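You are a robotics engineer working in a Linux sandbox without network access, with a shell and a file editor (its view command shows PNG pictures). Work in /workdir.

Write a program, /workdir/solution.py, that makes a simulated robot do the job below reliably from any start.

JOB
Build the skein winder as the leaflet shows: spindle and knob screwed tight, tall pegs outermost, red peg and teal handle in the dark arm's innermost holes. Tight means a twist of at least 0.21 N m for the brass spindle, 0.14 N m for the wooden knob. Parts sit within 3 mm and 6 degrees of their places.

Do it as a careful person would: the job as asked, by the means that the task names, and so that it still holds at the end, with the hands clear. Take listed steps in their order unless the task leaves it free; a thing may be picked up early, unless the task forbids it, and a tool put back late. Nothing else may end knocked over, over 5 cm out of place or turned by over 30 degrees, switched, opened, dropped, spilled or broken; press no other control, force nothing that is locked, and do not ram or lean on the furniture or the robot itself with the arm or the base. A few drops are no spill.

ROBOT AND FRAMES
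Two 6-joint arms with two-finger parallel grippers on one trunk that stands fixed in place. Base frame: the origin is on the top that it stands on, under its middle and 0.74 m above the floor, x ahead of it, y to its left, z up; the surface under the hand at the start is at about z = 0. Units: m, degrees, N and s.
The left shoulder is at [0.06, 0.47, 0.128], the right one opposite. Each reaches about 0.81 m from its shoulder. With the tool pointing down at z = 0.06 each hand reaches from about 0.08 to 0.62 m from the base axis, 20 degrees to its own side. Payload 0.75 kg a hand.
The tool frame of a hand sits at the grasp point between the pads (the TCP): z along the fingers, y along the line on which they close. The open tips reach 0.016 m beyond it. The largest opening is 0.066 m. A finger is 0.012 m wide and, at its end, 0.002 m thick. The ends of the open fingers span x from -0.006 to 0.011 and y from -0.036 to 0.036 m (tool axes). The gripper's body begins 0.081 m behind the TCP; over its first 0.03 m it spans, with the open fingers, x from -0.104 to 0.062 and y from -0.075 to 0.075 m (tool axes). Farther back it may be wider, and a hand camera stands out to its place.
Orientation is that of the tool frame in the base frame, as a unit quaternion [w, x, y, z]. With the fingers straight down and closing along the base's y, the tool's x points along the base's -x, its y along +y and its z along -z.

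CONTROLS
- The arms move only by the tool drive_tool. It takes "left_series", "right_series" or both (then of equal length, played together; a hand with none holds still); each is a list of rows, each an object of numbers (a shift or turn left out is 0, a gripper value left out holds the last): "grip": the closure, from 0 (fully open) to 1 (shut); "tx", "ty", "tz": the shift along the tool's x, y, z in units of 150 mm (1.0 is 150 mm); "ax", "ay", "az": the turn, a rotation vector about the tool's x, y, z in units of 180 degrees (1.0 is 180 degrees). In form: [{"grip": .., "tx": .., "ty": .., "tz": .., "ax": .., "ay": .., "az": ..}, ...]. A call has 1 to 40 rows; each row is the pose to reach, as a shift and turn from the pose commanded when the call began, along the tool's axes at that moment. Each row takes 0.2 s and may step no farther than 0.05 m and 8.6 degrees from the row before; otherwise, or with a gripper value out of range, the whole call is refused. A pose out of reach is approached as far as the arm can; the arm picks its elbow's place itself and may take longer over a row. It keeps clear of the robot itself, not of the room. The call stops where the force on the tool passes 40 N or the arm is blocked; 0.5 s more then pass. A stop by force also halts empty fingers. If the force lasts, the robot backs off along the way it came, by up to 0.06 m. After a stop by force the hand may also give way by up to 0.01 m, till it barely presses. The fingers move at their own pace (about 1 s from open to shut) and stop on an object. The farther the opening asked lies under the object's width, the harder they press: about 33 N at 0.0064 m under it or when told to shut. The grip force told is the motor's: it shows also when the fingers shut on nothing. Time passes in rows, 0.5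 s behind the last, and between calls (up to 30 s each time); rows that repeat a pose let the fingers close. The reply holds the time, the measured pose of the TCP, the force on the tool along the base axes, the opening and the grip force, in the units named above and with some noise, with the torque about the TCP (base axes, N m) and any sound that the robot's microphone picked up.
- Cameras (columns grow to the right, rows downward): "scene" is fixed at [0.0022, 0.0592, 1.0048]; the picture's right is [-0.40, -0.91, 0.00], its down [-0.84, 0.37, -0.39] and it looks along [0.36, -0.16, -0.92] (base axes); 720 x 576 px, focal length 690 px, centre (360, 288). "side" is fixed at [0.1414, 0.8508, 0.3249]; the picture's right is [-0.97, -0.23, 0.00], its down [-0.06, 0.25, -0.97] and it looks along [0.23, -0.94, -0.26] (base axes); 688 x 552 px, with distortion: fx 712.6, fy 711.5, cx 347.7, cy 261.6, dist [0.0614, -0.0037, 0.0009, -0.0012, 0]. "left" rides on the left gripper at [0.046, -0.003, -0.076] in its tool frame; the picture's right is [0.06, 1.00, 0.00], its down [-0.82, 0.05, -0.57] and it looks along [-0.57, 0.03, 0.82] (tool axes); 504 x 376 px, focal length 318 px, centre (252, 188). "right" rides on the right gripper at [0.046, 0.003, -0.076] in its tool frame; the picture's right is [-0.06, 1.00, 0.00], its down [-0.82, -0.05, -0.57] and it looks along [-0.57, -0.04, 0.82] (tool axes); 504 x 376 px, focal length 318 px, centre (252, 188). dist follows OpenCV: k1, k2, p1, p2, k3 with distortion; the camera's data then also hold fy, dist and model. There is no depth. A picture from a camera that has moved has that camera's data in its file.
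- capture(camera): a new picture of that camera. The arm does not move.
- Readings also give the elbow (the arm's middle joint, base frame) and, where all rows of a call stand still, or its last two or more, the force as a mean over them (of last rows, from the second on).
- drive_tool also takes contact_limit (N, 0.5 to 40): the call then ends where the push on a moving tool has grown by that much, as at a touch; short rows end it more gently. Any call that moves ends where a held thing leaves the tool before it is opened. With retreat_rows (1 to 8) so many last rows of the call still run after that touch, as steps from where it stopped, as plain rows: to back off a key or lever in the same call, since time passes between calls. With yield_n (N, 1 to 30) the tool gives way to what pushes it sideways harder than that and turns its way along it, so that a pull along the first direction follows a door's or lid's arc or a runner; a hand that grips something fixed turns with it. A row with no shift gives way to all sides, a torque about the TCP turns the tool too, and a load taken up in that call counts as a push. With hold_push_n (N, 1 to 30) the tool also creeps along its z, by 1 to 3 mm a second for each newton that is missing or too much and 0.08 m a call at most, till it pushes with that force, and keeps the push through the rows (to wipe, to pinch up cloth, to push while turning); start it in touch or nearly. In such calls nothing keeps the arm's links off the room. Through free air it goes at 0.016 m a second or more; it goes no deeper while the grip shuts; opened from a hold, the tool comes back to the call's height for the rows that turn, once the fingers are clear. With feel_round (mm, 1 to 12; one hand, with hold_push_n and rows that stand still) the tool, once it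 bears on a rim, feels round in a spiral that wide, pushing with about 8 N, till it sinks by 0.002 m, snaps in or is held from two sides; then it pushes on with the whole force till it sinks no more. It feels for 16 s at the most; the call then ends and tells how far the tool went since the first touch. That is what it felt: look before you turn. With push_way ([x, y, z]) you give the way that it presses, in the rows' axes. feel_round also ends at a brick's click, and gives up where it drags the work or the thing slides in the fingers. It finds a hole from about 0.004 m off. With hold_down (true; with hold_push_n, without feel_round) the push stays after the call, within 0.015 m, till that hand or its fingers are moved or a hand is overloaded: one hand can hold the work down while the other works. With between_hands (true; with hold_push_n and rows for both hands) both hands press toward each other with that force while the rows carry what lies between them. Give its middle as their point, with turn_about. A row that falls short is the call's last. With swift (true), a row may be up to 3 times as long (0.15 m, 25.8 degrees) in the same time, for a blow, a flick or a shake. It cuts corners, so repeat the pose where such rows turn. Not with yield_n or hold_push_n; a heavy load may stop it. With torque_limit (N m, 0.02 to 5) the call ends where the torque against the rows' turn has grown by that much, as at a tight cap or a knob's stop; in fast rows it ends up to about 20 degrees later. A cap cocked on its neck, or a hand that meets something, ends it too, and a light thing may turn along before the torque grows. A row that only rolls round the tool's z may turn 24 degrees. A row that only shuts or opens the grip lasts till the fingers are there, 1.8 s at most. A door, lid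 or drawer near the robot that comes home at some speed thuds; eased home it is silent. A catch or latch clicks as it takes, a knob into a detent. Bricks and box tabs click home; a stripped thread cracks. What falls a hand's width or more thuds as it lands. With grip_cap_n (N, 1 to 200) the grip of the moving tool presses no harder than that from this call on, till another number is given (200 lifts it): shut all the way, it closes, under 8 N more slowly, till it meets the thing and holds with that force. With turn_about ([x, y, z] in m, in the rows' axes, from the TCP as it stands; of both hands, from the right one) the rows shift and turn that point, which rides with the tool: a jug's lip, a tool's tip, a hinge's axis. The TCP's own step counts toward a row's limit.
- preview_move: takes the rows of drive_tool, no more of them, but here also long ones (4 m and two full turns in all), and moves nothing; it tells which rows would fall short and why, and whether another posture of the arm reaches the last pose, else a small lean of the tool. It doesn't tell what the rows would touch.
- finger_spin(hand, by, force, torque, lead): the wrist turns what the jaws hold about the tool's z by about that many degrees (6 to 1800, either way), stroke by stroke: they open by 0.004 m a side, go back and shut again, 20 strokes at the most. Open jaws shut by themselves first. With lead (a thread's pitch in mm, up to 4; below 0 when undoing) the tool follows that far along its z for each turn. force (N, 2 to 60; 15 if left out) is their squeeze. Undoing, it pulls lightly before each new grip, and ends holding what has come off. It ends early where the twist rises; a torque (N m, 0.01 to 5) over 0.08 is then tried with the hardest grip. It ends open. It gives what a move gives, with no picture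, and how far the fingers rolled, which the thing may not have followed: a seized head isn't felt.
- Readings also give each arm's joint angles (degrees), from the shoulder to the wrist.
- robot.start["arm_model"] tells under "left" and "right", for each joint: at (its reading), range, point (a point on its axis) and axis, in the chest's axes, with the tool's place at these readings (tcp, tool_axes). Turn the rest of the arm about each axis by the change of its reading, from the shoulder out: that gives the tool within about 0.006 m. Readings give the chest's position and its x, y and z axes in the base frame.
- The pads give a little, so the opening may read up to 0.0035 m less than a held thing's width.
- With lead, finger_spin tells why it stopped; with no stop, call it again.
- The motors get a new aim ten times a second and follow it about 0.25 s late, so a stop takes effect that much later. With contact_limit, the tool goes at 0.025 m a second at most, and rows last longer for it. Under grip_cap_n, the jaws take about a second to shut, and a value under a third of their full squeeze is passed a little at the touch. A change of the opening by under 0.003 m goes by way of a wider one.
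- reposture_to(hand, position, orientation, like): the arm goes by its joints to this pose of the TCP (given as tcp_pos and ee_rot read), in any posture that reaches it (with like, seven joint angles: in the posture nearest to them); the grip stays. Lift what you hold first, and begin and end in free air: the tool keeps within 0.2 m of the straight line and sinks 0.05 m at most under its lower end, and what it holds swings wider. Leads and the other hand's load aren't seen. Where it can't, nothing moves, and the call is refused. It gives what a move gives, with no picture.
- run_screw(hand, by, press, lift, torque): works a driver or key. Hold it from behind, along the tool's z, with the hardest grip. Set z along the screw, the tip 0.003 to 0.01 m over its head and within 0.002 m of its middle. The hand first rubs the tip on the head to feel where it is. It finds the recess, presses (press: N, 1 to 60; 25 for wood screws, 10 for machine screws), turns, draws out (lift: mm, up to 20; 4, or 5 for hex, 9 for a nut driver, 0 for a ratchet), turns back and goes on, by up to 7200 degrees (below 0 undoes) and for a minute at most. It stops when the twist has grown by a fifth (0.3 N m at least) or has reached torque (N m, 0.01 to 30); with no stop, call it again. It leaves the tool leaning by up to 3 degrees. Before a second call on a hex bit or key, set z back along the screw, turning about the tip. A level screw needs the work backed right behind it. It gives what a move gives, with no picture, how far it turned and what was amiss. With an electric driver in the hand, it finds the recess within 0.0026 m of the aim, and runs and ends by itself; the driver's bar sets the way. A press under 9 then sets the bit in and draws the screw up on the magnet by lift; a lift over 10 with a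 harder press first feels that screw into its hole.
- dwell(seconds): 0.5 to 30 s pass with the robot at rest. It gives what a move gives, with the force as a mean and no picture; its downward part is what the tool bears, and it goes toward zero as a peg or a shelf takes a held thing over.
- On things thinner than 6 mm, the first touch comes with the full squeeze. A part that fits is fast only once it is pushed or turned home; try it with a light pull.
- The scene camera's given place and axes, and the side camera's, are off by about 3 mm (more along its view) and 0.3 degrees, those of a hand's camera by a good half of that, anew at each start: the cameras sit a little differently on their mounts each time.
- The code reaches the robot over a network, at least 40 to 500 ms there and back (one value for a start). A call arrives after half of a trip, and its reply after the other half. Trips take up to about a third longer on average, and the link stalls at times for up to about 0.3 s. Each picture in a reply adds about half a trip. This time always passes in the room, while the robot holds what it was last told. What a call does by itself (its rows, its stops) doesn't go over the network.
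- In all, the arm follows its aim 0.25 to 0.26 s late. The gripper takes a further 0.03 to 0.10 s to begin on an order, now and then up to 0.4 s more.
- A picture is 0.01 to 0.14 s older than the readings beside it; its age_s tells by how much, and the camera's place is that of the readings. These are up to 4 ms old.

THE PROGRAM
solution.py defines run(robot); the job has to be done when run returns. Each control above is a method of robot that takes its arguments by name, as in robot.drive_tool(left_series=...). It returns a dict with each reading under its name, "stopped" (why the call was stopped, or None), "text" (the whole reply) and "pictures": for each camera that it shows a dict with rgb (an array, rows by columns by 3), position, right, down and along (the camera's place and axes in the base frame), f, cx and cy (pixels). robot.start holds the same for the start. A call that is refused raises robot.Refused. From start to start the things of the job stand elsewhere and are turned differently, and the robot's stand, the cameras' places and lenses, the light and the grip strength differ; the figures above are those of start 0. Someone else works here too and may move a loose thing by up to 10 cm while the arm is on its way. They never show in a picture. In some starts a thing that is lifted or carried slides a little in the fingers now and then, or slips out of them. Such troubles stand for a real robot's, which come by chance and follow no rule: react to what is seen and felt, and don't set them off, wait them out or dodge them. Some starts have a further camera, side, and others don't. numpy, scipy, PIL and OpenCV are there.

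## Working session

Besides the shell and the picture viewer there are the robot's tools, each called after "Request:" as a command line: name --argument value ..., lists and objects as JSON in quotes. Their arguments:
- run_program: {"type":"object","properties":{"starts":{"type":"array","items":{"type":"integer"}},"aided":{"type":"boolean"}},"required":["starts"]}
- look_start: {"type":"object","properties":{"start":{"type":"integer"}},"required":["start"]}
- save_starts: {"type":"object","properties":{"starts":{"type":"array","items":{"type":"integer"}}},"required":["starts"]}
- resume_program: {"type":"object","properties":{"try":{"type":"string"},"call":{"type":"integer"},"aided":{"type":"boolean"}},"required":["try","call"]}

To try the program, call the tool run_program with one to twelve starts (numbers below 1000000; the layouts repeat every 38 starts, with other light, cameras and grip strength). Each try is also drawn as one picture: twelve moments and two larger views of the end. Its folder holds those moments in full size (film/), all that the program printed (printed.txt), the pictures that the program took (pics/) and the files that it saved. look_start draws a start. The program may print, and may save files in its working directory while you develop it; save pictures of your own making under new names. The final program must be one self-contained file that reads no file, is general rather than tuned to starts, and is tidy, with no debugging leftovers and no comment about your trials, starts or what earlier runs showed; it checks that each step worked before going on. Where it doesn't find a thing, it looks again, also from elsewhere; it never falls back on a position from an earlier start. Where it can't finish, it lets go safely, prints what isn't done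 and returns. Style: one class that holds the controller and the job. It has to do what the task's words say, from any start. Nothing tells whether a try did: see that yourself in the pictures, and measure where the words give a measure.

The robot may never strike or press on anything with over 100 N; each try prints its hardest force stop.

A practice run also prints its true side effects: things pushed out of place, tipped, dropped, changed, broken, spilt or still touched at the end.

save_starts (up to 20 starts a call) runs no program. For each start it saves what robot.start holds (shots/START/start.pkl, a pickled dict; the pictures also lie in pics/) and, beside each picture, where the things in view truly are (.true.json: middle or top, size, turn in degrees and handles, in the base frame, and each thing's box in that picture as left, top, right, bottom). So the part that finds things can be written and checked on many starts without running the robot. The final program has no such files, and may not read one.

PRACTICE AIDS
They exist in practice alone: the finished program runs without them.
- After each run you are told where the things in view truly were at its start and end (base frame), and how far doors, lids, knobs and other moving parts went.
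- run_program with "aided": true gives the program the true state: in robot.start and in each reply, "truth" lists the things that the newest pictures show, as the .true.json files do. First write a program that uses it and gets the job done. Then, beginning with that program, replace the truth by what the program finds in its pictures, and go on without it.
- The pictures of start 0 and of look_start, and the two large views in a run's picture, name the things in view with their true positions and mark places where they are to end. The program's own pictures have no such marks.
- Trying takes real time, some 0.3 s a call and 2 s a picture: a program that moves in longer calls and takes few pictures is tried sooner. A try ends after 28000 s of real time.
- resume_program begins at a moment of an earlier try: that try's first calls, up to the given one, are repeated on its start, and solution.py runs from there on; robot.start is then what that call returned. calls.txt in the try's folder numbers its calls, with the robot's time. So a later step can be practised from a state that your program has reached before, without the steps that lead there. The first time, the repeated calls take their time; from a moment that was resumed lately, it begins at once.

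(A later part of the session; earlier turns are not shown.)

Request:
run_program --starts '[1102,1103,1106,1107,1108,1110,1112,1113,1115,1116]'

```text
start 1102: the program ran to its end; ended at 1872 s after 1451 calls; force stops 0; side effects: none; picture: runs/048_start1102/film.png
truly, at the start (base frame, m): winder foot middle [0.393, 0.073, 0.01], turned 178.0 degrees; cross foot middle [0.226, -0.002, 0.01], turned -79.0 degrees; nylon washer middle [0.28, -0.223, 0.028], turned -90.0 degrees; nylon washer middle [0.28, -0.293, 0.028], turned -90.0 degrees; pale arm middle [0.348, 0.219, 0.008], turned -173.0 degrees; dark arm middle [0.36, 0.337, 0.008], turned -177.0 degrees; tall peg middle [0.493, -0.203, 0.057], turned -90.0 degrees; tall peg middle [0.493, -0.258, 0.057], turned -90.0 degrees; tall peg middle [0.493, -0.313, 0.057], turned -90.0 degrees; tall peg middle [0.433, -0.258, 0.057], turned -90.0 degrees; red peg middle [0.475, -0.127, 0.024], turned -28.0 degrees; teal handle middle [0.213, -0.294, 0.034], turned 7.0 degrees; brass spindle middle [0.174, -0.17, 0.034], turned 167.0 degrees; wooden knob middle [0.335, 0.005, 0.01], turned 71.0 degrees; peg board middle [0.381, -0.258, 0.013], turned -90.0 degrees; skein winder leaflet middle [0.635, 0.009, 0.133], turned -89.0 degrees
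truly, at the end (base frame, m): winder foot middle [0.318, -0.007, 0.01], turned 89.0 degrees; cross foot middle [0.318, -0.007, 0.01], turned 179.0 degrees; nylon washer middle [0.318, -0.008, 0.043], turned -44.0 degrees; nylon washer middle [0.318, -0.008, 0.062], turned -60.0 degrees; pale arm middle [0.318, -0.008, 0.053], turned 121.0 degrees; dark arm middle [0.318, -0.008, 0.053], turned 31.0 degrees; tall peg middle [0.202, -0.076, 0.1], turned 13.0 degrees; tall peg middle [0.434, 0.061, 0.099], turned 1.0 degrees; tall peg middle [0.387, -0.123, 0.1], turned -149.0 degrees; tall peg middle [0.248, 0.108, 0.099], turned -37.0 degrees; red peg middle [0.27, -0.036, 0.074], turned -12.0 degrees; teal handle middle [0.365, 0.02, 0.083], turned -33.0 degrees; brass spindle middle [0.318, -0.007, 0.038], turned 137.0 degrees; wooden knob middle [0.318, -0.007, 0.075], turned 85.0 degrees; roof frame middle [0.298, 0.477, 0.025], turned -90.0 degrees; yellow bird middle [0.388, 0.503, 0.04], turned -90.0 degrees
206 s: the foot is in place
269 s: the cross foot is in place
512 s: the spindle took a twist of 0.39 N m
521 s: the spindle is in place
582 s: the first washer is in place
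677 s: the pale arm is in place
740 s: the dark arm is in place
857 s: the second washer is in place
1140 s: the knob took a twist of 0.27 N m
1148 s: the knob is in place
1233 s: the tall peg 1 is in place
1341 s: the tall peg 2 is in place
1457 s: the tall peg 3 is in place
1580 s: the tall peg 4 is in place
1713 s: the red peg is in place
1839 s: the handle is in place
1868 s: the skein winder is built

start 1103: the program ran to its end; ended at 1938 s after 1570 calls; force stops 0; side effects: none; picture: runs/048_start1103/film.png
truly, at the start (base frame, m): winder foot middle [0.244, 0.018, 0.01], turned 177.0 degrees; cross foot middle [0.477, 0.054, 0.01], turned -79.0 degrees; nylon washer middle [0.19, -0.194, 0.028], turned -88.0 degrees; nylon washer middle [0.192, -0.264, 0.028], turned -88.0 degrees; pale arm middle [0.264, 0.145, 0.008], turned -21.0 degrees; dark arm middle [0.258, 0.313, 0.008], turned -7.0 degrees; tall peg middle [0.402, -0.166, 0.057], turned -88.0 degrees; tall peg middle [0.404, -0.221, 0.057], turned -88.0 degrees; tall peg middle [0.406, -0.276, 0.057], turned -88.0 degrees; tall peg middle [0.344, -0.223, 0.057], turned -88.0 degrees; red peg middle [0.267, -0.344, 0.024], turned -150.0 degrees; teal handle middle [0.484, -0.21, 0.034], turned 33.0 degrees; brass spindle middle [0.296, -0.053, 0.034], turned 13.0 degrees; wooden knob middle [0.402, -0.386, 0.01], turned 104.0 degrees; peg board middle [0.291, -0.225, 0.013], turned -88.0 degrees; skein winder leaflet middle [0.647, -0.023, 0.133], turned -90.0 degrees
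truly, at the end (base frame, m): winder foot middle [0.239, 0.008, 0.01], turned 180.0 degrees; cross foot middle [0.239, 0.008, 0.01], turned -90.0 degrees; nylon washer middle [0.238, 0.008, 0.043], turned -35.0 degrees; nylon washer middle [0.239, 0.008, 0.062], turned -34.0 degrees; pale arm middle [0.239, 0.008, 0.053], turned -55.0 degrees; dark arm middle [0.239, 0.008, 0.053], turned -145.0 degrees; tall peg middle [0.35, 0.084, 0.1], turned 31.0 degrees; tall peg middle [0.128, -0.069, 0.099], turned -71.0 degrees; tall peg middle [0.315, -0.104, 0.099], turned -145.0 degrees; tall peg middle [0.162, 0.119, 0.099], turned -5.0 degrees; red peg middle [0.284, 0.039, 0.074], turned -99.0 degrees; teal handle middle [0.193, -0.024, 0.083], turned -174.0 degrees; brass spindle middle [0.239, 0.008, 0.038], turned -28.0 degrees; wooden knob middle [0.239, 0.008, 0.075], turned 135.0 degrees; roof frame middle [0.298, 0.477, 0.025], turned -90.0 degrees; yellow finial middle [0.388, 0.435, 0.028], turned 90.0 degrees
159 s: the foot is in place
210 s: the cross foot is in place
447 s: the spindle took a twist of 0.40 N m
456 s: the spindle is in place
514 s: the first washer is in place
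589 s: the pale arm is in place
600 s: setback, as the dark arm is not where it was
914 s: the dark arm is in place
972 s: the second washer is in place
1219 s: the knob took a twist of 0.29 N m
1227 s: the knob is in place
1304 s: the tall peg 1 is in place
1417 s: the tall peg 2 is in place
1535 s: the tall peg 3 is in place
1642 s: the tall peg 4 is in place
1753 s: the red peg is in place
1900 s: the handle is in place
1934 s: the skein winder is built

start 1106: the program ran to its end; ended at 2237 s after 1650 calls; force stops 0; side effects: none; picture: runs/048_start1106/film.png
truly, at the start (base frame, m): winder foot middle [0.356, 0.017, 0.01], turned 179.0 degrees; cross foot middle [0.373, 0.125, 0.01], turned -21.0 degrees; nylon washer middle [0.227, -0.241, 0.028], turned -95.0 degrees; nylon washer middle [0.221, -0.311, 0.028], turned -95.0 degrees; pale arm middle [0.332, 0.236, 0.008], turned -4.0 degrees; dark arm middle [0.433, 0.331, 0.008], turned 2.0 degrees; tall peg middle [0.441, -0.238, 0.057], turned -95.0 degrees; tall peg middle [0.436, -0.293, 0.057], turned -95.0 degrees; tall peg middle [0.432, -0.348, 0.057], turned -95.0 degrees; tall peg middle [0.376, -0.289, 0.057], turned -95.0 degrees; red peg middle [0.459, -0.055, 0.024], turned 87.0 degrees; teal handle middle [0.22, -0.125, 0.034], turned 71.0 degrees; brass spindle middle [0.229, 0.117, 0.034], turned -81.0 degrees; wooden knob middle [0.441, -0.142, 0.01], turned 117.0 degrees; peg board middle [0.324, -0.284, 0.013], turned -95.0 degrees; skein winder leaflet middle [0.639, -0.033, 0.133], turned -93.0 degrees
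truly, at the end (base frame, m): winder foot middle [0.25, -0.048, 0.01], turned 180.0 degrees; cross foot middle [0.249, -0.048, 0.01], turned -90.0 degrees; nylon washer middle [0.249, -0.048, 0.043], turned -57.0 degrees; nylon washer middle [0.25, -0.048, 0.062], turned -92.0 degrees; pale arm middle [0.25, -0.048, 0.053], turned -86.0 degrees; dark arm middle [0.25, -0.048, 0.053], turned 4.0 degrees; tall peg middle [0.115, -0.058, 0.1], turned -173.0 degrees; tall peg middle [0.384, -0.038, 0.099], turned 115.0 degrees; tall peg middle [0.26, -0.182, 0.099], turned -62.0 degrees; tall peg middle [0.24, 0.087, 0.099], turned 140.0 degrees; red peg middle [0.195, -0.052, 0.074], turned -49.0 degrees; teal handle middle [0.305, -0.044, 0.083], turned 39.0 degrees; brass spindle middle [0.25, -0.048, 0.038], turned -111.0 degrees; wooden knob middle [0.25, -0.048, 0.075], turned 88.0 degrees; roof frame middle [0.298, 0.477, 0.025], turned -90.0 degrees; yellow bird middle [0.388, 0.503, 0.04], turned -90.0 degrees
233 s: the foot is in place
283 s: the cross foot is in place
509 s: the spindle took a twist of 0.37 N m
518 s: the spindle is in place
595 s: the first washer is in place
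673 s: the pale arm is in place
766 s: the dark arm is in place
826 s: the second washer is in place
1108 s: the knob took a twist of 0.26 N m
1117 s: the knob is in place
1217 s: the tall peg 1 is in place
1344 s: the tall peg 2 is in place
1457 s: the tall peg 3 is in place
1575 s: the tall peg 4 is in place
1694 s: the red peg is in place
1925 s: the handle is in place
1984 s: setback, as the winder was rocking
2020 s: the tall peg 1 has come out
2204 s: the tall peg 1 is in place
2233 s: the skein winder is built

start 1107: the program ran to its end; ended at 2042 s after 1466 calls; force stops 0; side effects: none; picture: runs/048_start1107/film.png
truly, at the start (base frame, m): winder foot middle [0.429, -0.017, 0.01], turned -133.0 degrees; cross foot middle [0.197, -0.024, 0.01], turned 28.0 degrees; nylon washer middle [0.234, -0.222, 0.028], turned -89.0 degrees; nylon washer middle [0.235, -0.292, 0.028], turned -89.0 degrees; pale arm middle [0.318, 0.203, 0.008], turned -6.0 degrees; dark arm middle [0.341, 0.329, 0.008], turned 3.0 degrees; tall peg middle [0.447, -0.199, 0.057], turned -89.0 degrees; tall peg middle [0.448, -0.254, 0.057], turned -89.0 degrees; tall peg middle [0.449, -0.309, 0.057], turned -89.0 degrees; tall peg middle [0.388, -0.255, 0.057], turned -89.0 degrees; red peg middle [0.652, -0.271, 0.024], turned -59.0 degrees; teal handle middle [0.42, -0.383, 0.034], turned 72.0 degrees; brass spindle middle [0.247, -0.403, 0.034], turned 53.0 degrees; wooden knob middle [0.465, -0.156, 0.01], turned -99.0 degrees; yellow bird middle [0.388, 0.503, 0.04], turned -90.0 degrees; slotted arch middle [0.443, 0.477, 0.035], turned -90.0 degrees
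truly, at the end (base frame, m): winder foot middle [0.295, -0.037, 0.01], turned -146.0 degrees; cross foot middle [0.295, -0.037, 0.01], turned 125.0 degrees; nylon washer middle [0.295, -0.038, 0.043], turned -74.0 degrees; nylon washer middle [0.295, -0.038, 0.062], turned -75.0 degrees; pale arm middle [0.295, -0.038, 0.053], turned -98.0 degrees; dark arm middle [0.295, -0.038, 0.053], turned 172.0 degrees; tall peg middle [0.428, -0.057, 0.1], turned 82.0 degrees; tall peg middle [0.161, -0.018, 0.099], turned 70.0 degrees; tall peg middle [0.275, -0.171, 0.1], turned 3.0 degrees; tall peg middle [0.314, 0.096, 0.099], turned 38.0 degrees; red peg middle [0.349, -0.046, 0.074], turned -142.0 degrees; teal handle middle [0.24, -0.03, 0.083], turned 49.0 degrees; brass spindle middle [0.295, -0.037, 0.038], turned 73.0 degrees; wooden knob middle [0.295, -0.037, 0.075], turned -44.0 degrees; roof frame middle [0.298, 0.477, 0.025], turned -90.0 degrees; yellow bird middle [0.388, 0.503, 0.04], turned -90.0 degrees
160 s: the foot is in place
232 s: the cross foot is in place
439 s: the spindle took a twist of 0.33 N m
449 s: the spindle is in place
510 s: the first washer is in place
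588 s: the pale arm is in place
703 s: the dark arm is in place
756 s: the second washer is in place
1127 s: the knob took a twist of 0.29 N m
1136 s: the knob is in place
1163 s: setback, as there is no room for the tall peg 1
1311 s: the tall peg 1 is in place
1439 s: the tall peg 2 is in place
1558 s: the tall peg 3 is in place
1672 s: the tall peg 4 is in place
1866 s: the red peg is in place
1992 s: the handle is in place
2040 s: the skein winder is built

start 1108: the program ran to its end; ended at 1884 s after 1359 calls; force stops 0; side effects: none; picture: runs/048_start1108/film.png
truly, at the start (base frame, m): winder foot middle [0.17, 0.01, 0.01], turned -140.0 degrees; cross foot middle [0.401, -0.018, 0.01], turned -83.0 degrees; nylon washer middle [0.23, -0.273, 0.028], turned -90.0 degrees; nylon washer middle [0.23, -0.343, 0.028], turned -90.0 degrees; pale arm middle [0.315, 0.168, 0.008], turned -2.0 degrees; dark arm middle [0.314, 0.247, 0.008], turned -1.0 degrees; tall peg middle [0.443, -0.253, 0.057], turned -90.0 degrees; tall peg middle [0.443, -0.308, 0.057], turned -90.0 degrees; tall peg middle [0.443, -0.363, 0.057], turned -90.0 degrees; tall peg middle [0.383, -0.308, 0.057], turned -90.0 degrees; red peg middle [0.069, -0.168, 0.024], turned 96.0 degrees; teal handle middle [0.096, -0.336, 0.034], turned -67.0 degrees; brass spindle middle [0.526, -0.338, 0.034], turned 72.0 degrees; wooden knob middle [0.374, -0.242, 0.028], turned 133.0 degrees; yellow bird middle [0.338, 0.453, 0.04], turned -90.0 degrees; slotted arch middle [0.393, 0.427, 0.035], turned -90.0 degrees
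truly, at the end (base frame, m): winder foot middle [0.245, -0.051, 0.01], turned -117.0 degrees; cross foot middle [0.244, -0.052, 0.01], turned 153.0 degrees; nylon washer middle [0.244, -0.052, 0.043], turned -59.0 degrees; nylon washer middle [0.245, -0.051, 0.062], turned -36.0 degrees; pale arm middle [0.245, -0.052, 0.053], turned -50.0 degrees; dark arm middle [0.245, -0.052, 0.053], turned 40.0 degrees; tall peg middle [0.348, 0.035, 0.1], turned 67.0 degrees; tall peg middle [0.141, -0.138, 0.099], turned -50.0 degrees; tall peg middle [0.331, -0.155, 0.099], turned -139.0 degrees; tall peg middle [0.158, 0.052, 0.099], turned 42.0 degrees; red peg middle [0.287, -0.016, 0.074], turned 103.0 degrees; teal handle middle [0.202, -0.087, 0.083], turned -60.0 degrees; brass spindle middle [0.245, -0.051, 0.038], turned 32.0 degrees; wooden knob middle [0.245, -0.051, 0.075], turned -120.0 degrees; yellow bird middle [0.338, 0.453, 0.04], turned -90.0 degrees; roof frame middle [0.248, 0.427, 0.025], turned -90.0 degrees
162 s: the foot is in place
241 s: the cross foot is in place
479 s: the spindle took a twist of 0.35 N m
487 s: the spindle is in place
547 s: the first washer is in place
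618 s: the pale arm is in place
684 s: the dark arm is in place
775 s: the second washer is in place
1033 s: the knob took a twist of 0.29 N m
1042 s: the knob is in place
1145 s: the tall peg 1 is in place
1283 s: the tall peg 2 is in place
1396 s: the tall peg 3 is in place
1519 s: the tall peg 4 is in place
1653 s: the red peg is in place
1840 s: the handle is in place
1880 s: the skein winder is built

start 1110: the program ran to its end; ended at 3205 s after 2047 calls; force stops 0; side effects: none; picture: runs/048_start1110/film.png
truly, at the start (base frame, m): winder foot middle [0.382, -0.071, 0.01], turned -147.0 degrees; cross foot middle [0.198, 0.031, 0.01], turned 80.0 degrees; nylon washer middle [0.273, -0.213, 0.028], turned -94.0 degrees; nylon washer middle [0.268, -0.282, 0.028], turned -94.0 degrees; pale arm middle [0.343, 0.191, 0.008], turned 5.0 degrees; dark arm middle [0.352, 0.317, 0.008], turned -164.0 degrees; tall peg middle [0.487, -0.206, 0.057], turned -94.0 degrees; tall peg middle [0.483, -0.261, 0.057], turned -94.0 degrees; tall peg middle [0.48, -0.316, 0.057], turned -94.0 degrees; tall peg middle [0.423, -0.257, 0.057], turned -94.0 degrees; red peg middle [0.338, 0.1, 0.024], turned -141.0 degrees; teal handle middle [0.117, -0.363, 0.034], turned -146.0 degrees; brass spindle middle [0.364, 0.039, 0.034], turned 167.0 degrees; wooden knob middle [0.189, -0.258, 0.01], turned 100.0 degrees; peg board middle [0.371, -0.254, 0.013], turned -94.0 degrees; skein winder leaflet middle [0.648, -0.042, 0.133], turned -91.0 degrees
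truly, at the end (base frame, m): winder foot middle [0.264, -0.015, 0.01], turned -114.0 degrees; cross foot middle [0.264, -0.016, 0.01], turned 156.0 degrees; nylon washer middle [0.264, -0.016, 0.043], turned -47.0 degrees; nylon washer middle [0.264, -0.016, 0.062], turned 127.0 degrees; pale arm middle [0.264, -0.015, 0.053], turned -70.0 degrees; dark arm middle [0.264, -0.016, 0.053], turned 20.0 degrees; tall peg middle [0.391, 0.03, 0.1], turned -137.0 degrees; tall peg middle [0.137, -0.061, 0.099], turned -55.0 degrees; tall peg middle [0.309, -0.142, 0.1], turned 48.0 degrees; tall peg middle [0.219, 0.111, 0.099], turned -30.0 degrees; red peg middle [0.316, 0.003, 0.074], turned -26.0 degrees; teal handle middle [0.212, -0.034, 0.083], turned -54.0 degrees; brass spindle middle [0.264, -0.015, 0.038], turned 129.0 degrees; wooden knob middle [0.264, -0.015, 0.075], turned 145.0 degrees; roof frame middle [0.298, 0.477, 0.025], turned -90.0 degrees; yellow bird middle [0.388, 0.503, 0.04], turned -90.0 degrees
244 s: the foot is in place
308 s: the cross foot is in place
549 s: the spindle took a twist of 0.41 N m
560 s: the spindle is in place
627 s: the first washer is in place
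718 s: the pale arm is in place
807 s: the dark arm is in place
915 s: the second washer is in place
1258 s: the knob took a twist of 0.28 N m
1267 s: the knob is in place
1378 s: the tall peg 1 is in place
1715 s: the tall peg 2 is in place
1863 s: the tall peg 3 is in place
1990 s: setback, as the tall peg 4 does not sit as it should
2133 s: the tall peg 3 has come out
2159 s: the tall peg 4 is in place
2240 s: setback, as the tall peg 3 is not where it was
2447 s: the tall peg 3 is in place
2594 s: the red peg is in place
2655 s: setback, as the fingers missed the handle
2717 s: setback, as the fingers missed the handle
2777 s: setback, as the fingers missed the handle
2850 s: setback, as the handle cannot be picked up
3012 s: setback, as the handle is not where it was
3168 s: the handle is in place
3199 s: the skein winder is built

start 1112: the program ran to its end; ended at 2496 s after 1890 calls; force stops 0; side effects: none; picture: runs/048_start1112/film.png
truly, at the start (base frame, m): winder foot middle [0.316, 0.003, 0.01], turned -91.0 degrees; cross foot middle [0.215, 0.093, 0.01], turned -107.0 degrees; nylon washer middle [0.229, -0.25, 0.028], turned -99.0 degrees; nylon washer middle [0.218, -0.319, 0.028], turned -99.0 degrees; pale arm middle [0.381, 0.342, 0.008], turned -2.0 degrees; dark arm middle [0.308, 0.273, 0.008], turned -1.0 degrees; tall peg middle [0.443, -0.266, 0.057], turned -99.0 degrees; tall peg middle [0.434, -0.32, 0.057], turned -99.0 degrees; tall peg middle [0.425, -0.374, 0.057], turned -99.0 degrees; tall peg middle [0.375, -0.31, 0.057], turned -99.0 degrees; red peg middle [0.359, 0.164, 0.024], turned -127.0 degrees; teal handle middle [0.38, -0.014, 0.034], turned -124.0 degrees; brass spindle middle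 [0.055, -0.11, 0.034], turned -29.0 degrees; wooden knob middle [0.44, -0.133, 0.01], turned 123.0 degrees; slotted arch middle [0.393, 0.477, 0.035], turned -90.0 degrees; yellow bird middle [0.338, 0.503, 0.04], turned -90.0 degrees
truly, at the end (base frame, m): winder foot middle [0.25, -0.048, 0.01], turned 179.0 degrees; cross foot middle [0.25, -0.047, 0.01], turned 89.0 degrees; nylon washer middle [0.25, -0.048, 0.043], turned -79.0 degrees; nylon washer middle [0.25, -0.048, 0.062], turned -78.0 degrees; pale arm middle [0.25, -0.047, 0.053], turned -95.0 degrees; dark arm middle [0.25, -0.048, 0.053], turned -5.0 degrees; tall peg middle [0.384, -0.059, 0.1], turned -112.0 degrees; tall peg middle [0.115, -0.036, 0.099], turned 67.0 degrees; tall peg middle [0.238, -0.182, 0.1], turned -3.0 degrees; tall peg middle [0.261, 0.087, 0.099], turned -20.0 degrees; red peg middle [0.304, -0.052, 0.074], turned -156.0 degrees; teal handle middle [0.195, -0.043, 0.083], turned 81.0 degrees; wooden knob middle [0.25, -0.048, 0.075], turned -32.0 degrees; yellow bird middle [0.338, 0.503, 0.04], turned -90.0 degrees; roof frame middle [0.248, 0.477, 0.025], turned -90.0 degrees; yellow finial middle [0.338, 0.435, 0.028], turned 90.0 degrees
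246 s: the foot is in place
314 s: the cross foot is in place
354 s: setback, as the spindle is not in the hand
650 s: the spindle took a twist of 0.36 N m
660 s: the spindle is in place
715 s: the first washer is in place
823 s: the pale arm is in place
927 s: the dark arm is in place
983 s: the second washer is in place
1302 s: the knob took a twist of 0.35 N m
1310 s: the knob is in place
1345 s: setback, as there is no room for the tall peg 1
1781 s: the tall peg 1 is in place
1904 s: the tall peg 2 is in place
2029 s: the tall peg 3 is in place
2157 s: the tall peg 4 is in place
2304 s: the red peg is in place
2452 s: the handle is in place
2492 s: the skein winder is built

start 1113: the program ran to its end; ended at 1944 s after 1522 calls; force stops 0; side effects: none; picture: runs/048_start1113/film.png
truly, at the start (base frame, m): winder foot middle [0.325, -0.07, 0.01], turned 36.0 degrees; cross foot middle [0.323, 0.155, 0.01], turned -7.0 degrees; nylon washer middle [0.259, -0.242, 0.028], turned -103.0 degrees; nylon washer middle [0.243, -0.31, 0.028], turned -103.0 degrees; pale arm middle [0.36, 0.23, 0.008], turned -4.0 degrees; dark arm middle [0.373, 0.337, 0.008], turned 11.0 degrees; tall peg middle [0.471, -0.269, 0.057], turned -103.0 degrees; tall peg middle [0.459, -0.323, 0.057], turned -103.0 degrees; tall peg middle [0.446, -0.376, 0.057], turned -103.0 degrees; tall peg middle [0.4, -0.31, 0.057], turned -103.0 degrees; red peg middle [0.52, -0.007, 0.024], turned 118.0 degrees; teal handle middle [0.532, -0.33, 0.034], turned 176.0 degrees; brass spindle middle [0.319, 0.061, 0.034], turned -130.0 degrees; wooden knob middle [0.201, -0.255, 0.01], turned 94.0 degrees; yellow bird middle [0.388, 0.503, 0.04], turned -90.0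 degrees; slotted arch middle [0.443, 0.477, 0.035], turned -90.0 degrees
truly, at the end (base frame, m): winder foot middle [0.242, -0.052, 0.01], turned -5.0 degrees; cross foot middle [0.242, -0.051, 0.01], turned 85.0 degrees; nylon washer middle [0.242, -0.052, 0.043], turned -43.0 degrees; nylon washer middle [0.242, -0.052, 0.062], turned -42.0 degrees; pale arm middle [0.242, -0.052, 0.053], turned -63.0 degrees; dark arm middle [0.242, -0.052, 0.053], turned -153.0 degrees; tall peg middle [0.362, 0.009, 0.1], turned 94.0 degrees; tall peg middle [0.121, -0.113, 0.099], turned 74.0 degrees; tall peg middle [0.303, -0.172, 0.099], turned -152.0 degrees; tall peg middle [0.181, 0.069, 0.099], turned -18.0 degrees; red peg middle [0.291, -0.027, 0.074], turned 147.0 degrees; teal handle middle [0.193, -0.077, 0.083], turned 173.0 degrees; brass spindle middle [0.242, -0.052, 0.038], turned -159.0 degrees; wooden knob middle [0.242, -0.052, 0.075], turned 179.0 degrees; roof frame middle [0.298, 0.477, 0.025], turned -90.0 degrees; yellow bird middle [0.388, 0.503, 0.04], turned -90.0 degrees
162 s: the foot is in place
239 s: the cross foot is in place
508 s: the spindle took a twist of 0.39 N m
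518 s: the spindle is in place
579 s: the first washer is in place
666 s: the pale arm is in place
743 s: the dark arm is in place
830 s: the second washer is in place
1120 s: the knob took a twist of 0.31 N m
1129 s: the knob is in place
1288 s: the tall peg 1 is in place
1428 s: the tall peg 2 is in place
1538 s: the tall peg 3 is in place
1656 s: the tall peg 4 is in place
1789 s: the red peg is in place
1909 s: the handle is in place
1940 s: the skein winder is built

start 1115: the program ran to its end; ended at 1859 s after 1485 calls; force stops 0; side effects: none; picture: runs/048_start1115/film.png
truly, at the start (base frame, m): winder foot middle [0.273, 0.065, 0.01], turned 13.0 degrees; cross foot middle [0.304, 0.148, 0.01], turned -3.0 degrees; nylon washer middle [0.233, -0.196, 0.028], turned -85.0 degrees; nylon washer middle [0.239, -0.266, 0.028], turned -85.0 degrees; pale arm middle [0.267, 0.255, 0.008], turned 2.0 degrees; dark arm middle [0.161, 0.331, 0.008], turned 176.0 degrees; tall peg middle [0.444, -0.159, 0.057], turned -85.0 degrees; tall peg middle [0.449, -0.214, 0.057], turned -85.0 degrees; tall peg middle [0.453, -0.268, 0.057], turned -85.0 degrees; tall peg middle [0.389, -0.219, 0.057], turned -85.0 degrees; red peg middle [0.155, -0.211, 0.024], turned 175.0 degrees; teal handle middle [0.385, -0.012, 0.034], turned 13.0 degrees; brass spindle middle [0.429, -0.38, 0.034], turned -6.0 degrees; wooden knob middle [0.199, -0.03, 0.01], turned -71.0 degrees; peg board middle [0.336, -0.223, 0.013], turned -85.0 degrees; skein winder leaflet middle [0.597, -0.023, 0.133], turned -90.0 degrees
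truly, at the end (base frame, m): winder foot middle [0.248, -0.035, 0.01], turned -137.0 degrees; cross foot middle [0.248, -0.035, 0.01], turned 134.0 degrees; nylon washer middle [0.248, -0.034, 0.043], turned -65.0 degrees; nylon washer middle [0.248, -0.035, 0.062], turned -67.0 degrees; pale arm middle [0.248, -0.035, 0.053], turned -84.0 degrees; dark arm middle [0.248, -0.035, 0.053], turned -174.0 degrees; tall peg middle [0.114, -0.049, 0.1], turned -83.0 degrees; tall peg middle [0.382, -0.021, 0.099], turned 96.0 degrees; tall peg middle [0.262, -0.169, 0.099], turned 8.0 degrees; tall peg middle [0.234, 0.099, 0.1], turned 28.0 degrees; red peg middle [0.193, -0.04, 0.074], turned 112.0 degrees; teal handle middle [0.303, -0.029, 0.083], turned 37.0 degrees; brass spindle middle [0.248, -0.035, 0.038], turned 14.0 degrees; wooden knob middle [0.248, -0.035, 0.075], turned -49.0 degrees; yellow bird middle [0.338, 0.503, 0.04], turned -90.0 degrees; roof frame middle [0.248, 0.477, 0.025], turned -90.0 degrees
258 s: the foot is in place
323 s: the cross foot is in place
523 s: the spindle took a twist of 0.37 N m
531 s: the spindle is in place
591 s: the first washer is in place
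670 s: the pale arm is in place
764 s: the dark arm is in place
841 s: the second washer is in place
1095 s: the knob took a twist of 0.30 N m
1102 s: the knob is in place
1209 s: the tall peg 1 is in place
1321 s: the tall peg 2 is in place
1451 s: the tall peg 3 is in place
1563 s: the tall peg 4 is in place
1713 s: the red peg is in place
1830 s: the handle is in place
1856 s: the skein winder is built

start 1116: the program ran to its end; ended at 1930 s after 1458 calls; force stops 0; side effects: none; picture: runs/048_start1116/film.png
truly, at the start (base frame, m): winder foot middle [0.397, -0.033, 0.01], turned -82.0 degrees; cross foot middle [0.365, 0.17, 0.01], turned 168.0 degrees; nylon washer middle [0.28, -0.257, 0.028], turned -91.0 degrees; nylon washer middle [0.279, -0.327, 0.028], turned -91.0 degrees; pale arm middle [0.34, 0.258, 0.008], turned 0.0 degrees; dark arm middle [0.348, 0.326, 0.008], turned 172.0 degrees; tall peg middle [0.494, -0.24, 0.057], turned -91.0 degrees; tall peg middle [0.493, -0.295, 0.057], turned -91.0 degrees; tall peg middle [0.492, -0.35, 0.057], turned -91.0 degrees; tall peg middle [0.433, -0.294, 0.057], turned -91.0 degrees; red peg middle [0.5, -0.112, 0.024], turned 96.0 degrees; teal handle middle [0.107, -0.078, 0.034], turned 9.0 degrees; brass spindle middle [0.245, 0.072, 0.034], turned 4.0 degrees; wooden knob middle [0.449, -0.196, 0.01], turned -118.0 degrees; peg board middle [0.38, -0.293, 0.013], turned -91.0 degrees; skein winder leaflet middle [0.639, -0.012, 0.133], turned -91.0 degrees
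truly, at the end (base frame, m): winder foot middle [0.284, -0.018, 0.01], turned -118.0 degrees; cross foot middle [0.284, -0.018, 0.01], turned 152.0 degrees; nylon washer middle [0.283, -0.018, 0.043], turned -46.0 degrees; nylon washer middle [0.284, -0.018, 0.062], turned -37.0 degrees; pale arm middle [0.284, -0.018, 0.053], turned -50.0 degrees; dark arm middle [0.284, -0.018, 0.053], turned -140.0 degrees; tall peg middle [0.387, 0.069, 0.1], turned 25.0 degrees; tall peg middle [0.18, -0.105, 0.099], turned -50.0 degrees; tall peg middle [0.371, -0.121, 0.099], turned -140.0 degrees; tall peg middle [0.197, 0.085, 0.099], turned -37.0 degrees; red peg middle [0.326, 0.018, 0.074], turned 134.0 degrees; teal handle middle [0.242, -0.053, 0.083], turned -12.0 degrees; brass spindle middle [0.284, -0.018, 0.038], turned 25.0 degrees; wooden knob middle [0.284, -0.018, 0.075], turned 174.0 degrees; roof frame middle [0.298, 0.477, 0.025], turned -90.0 degrees; yellow bird middle [0.388, 0.503, 0.04], turned -90.0 degrees
158 s: the foot is in place
221 s: the cross foot is in place
474 s: the spindle took a twist of 0.48 N m
483 s: setback, as the spindle does not sit as it should
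518 s: setback, as the spindle is not where it was
600 s: the spindle took a twist of 0.47 N m
609 s: the spindle is in place
664 s: the first washer is in place
733 s: the pale arm is in place
791 s: the dark arm is in place
846 s: the second washer is in place
1168 s: the knob took a twist of 0.26 N m
1175 s: the knob is in place
1264 s: the tall peg 1 is in place
1378 s: the tall peg 2 is in place
1502 s: the tall peg 3 is in place
1622 s: the tall peg 4 is in place
1754 s: the red peg is in place
1896 s: the handle is in place
1926 s: the skein winder is built
```

```bash
cd /workdir; cmp solution.py dev/final_048.py && echo same; wc -l solution.py; python3 -m py_compile solution.py && echo compiles; ls; ls -t tries 2>/dev/null | head -15
```

```text
same
2242 solution.py
compiles
__pycache__
dev
pics
runs
shots
solution.py
src
start0
```

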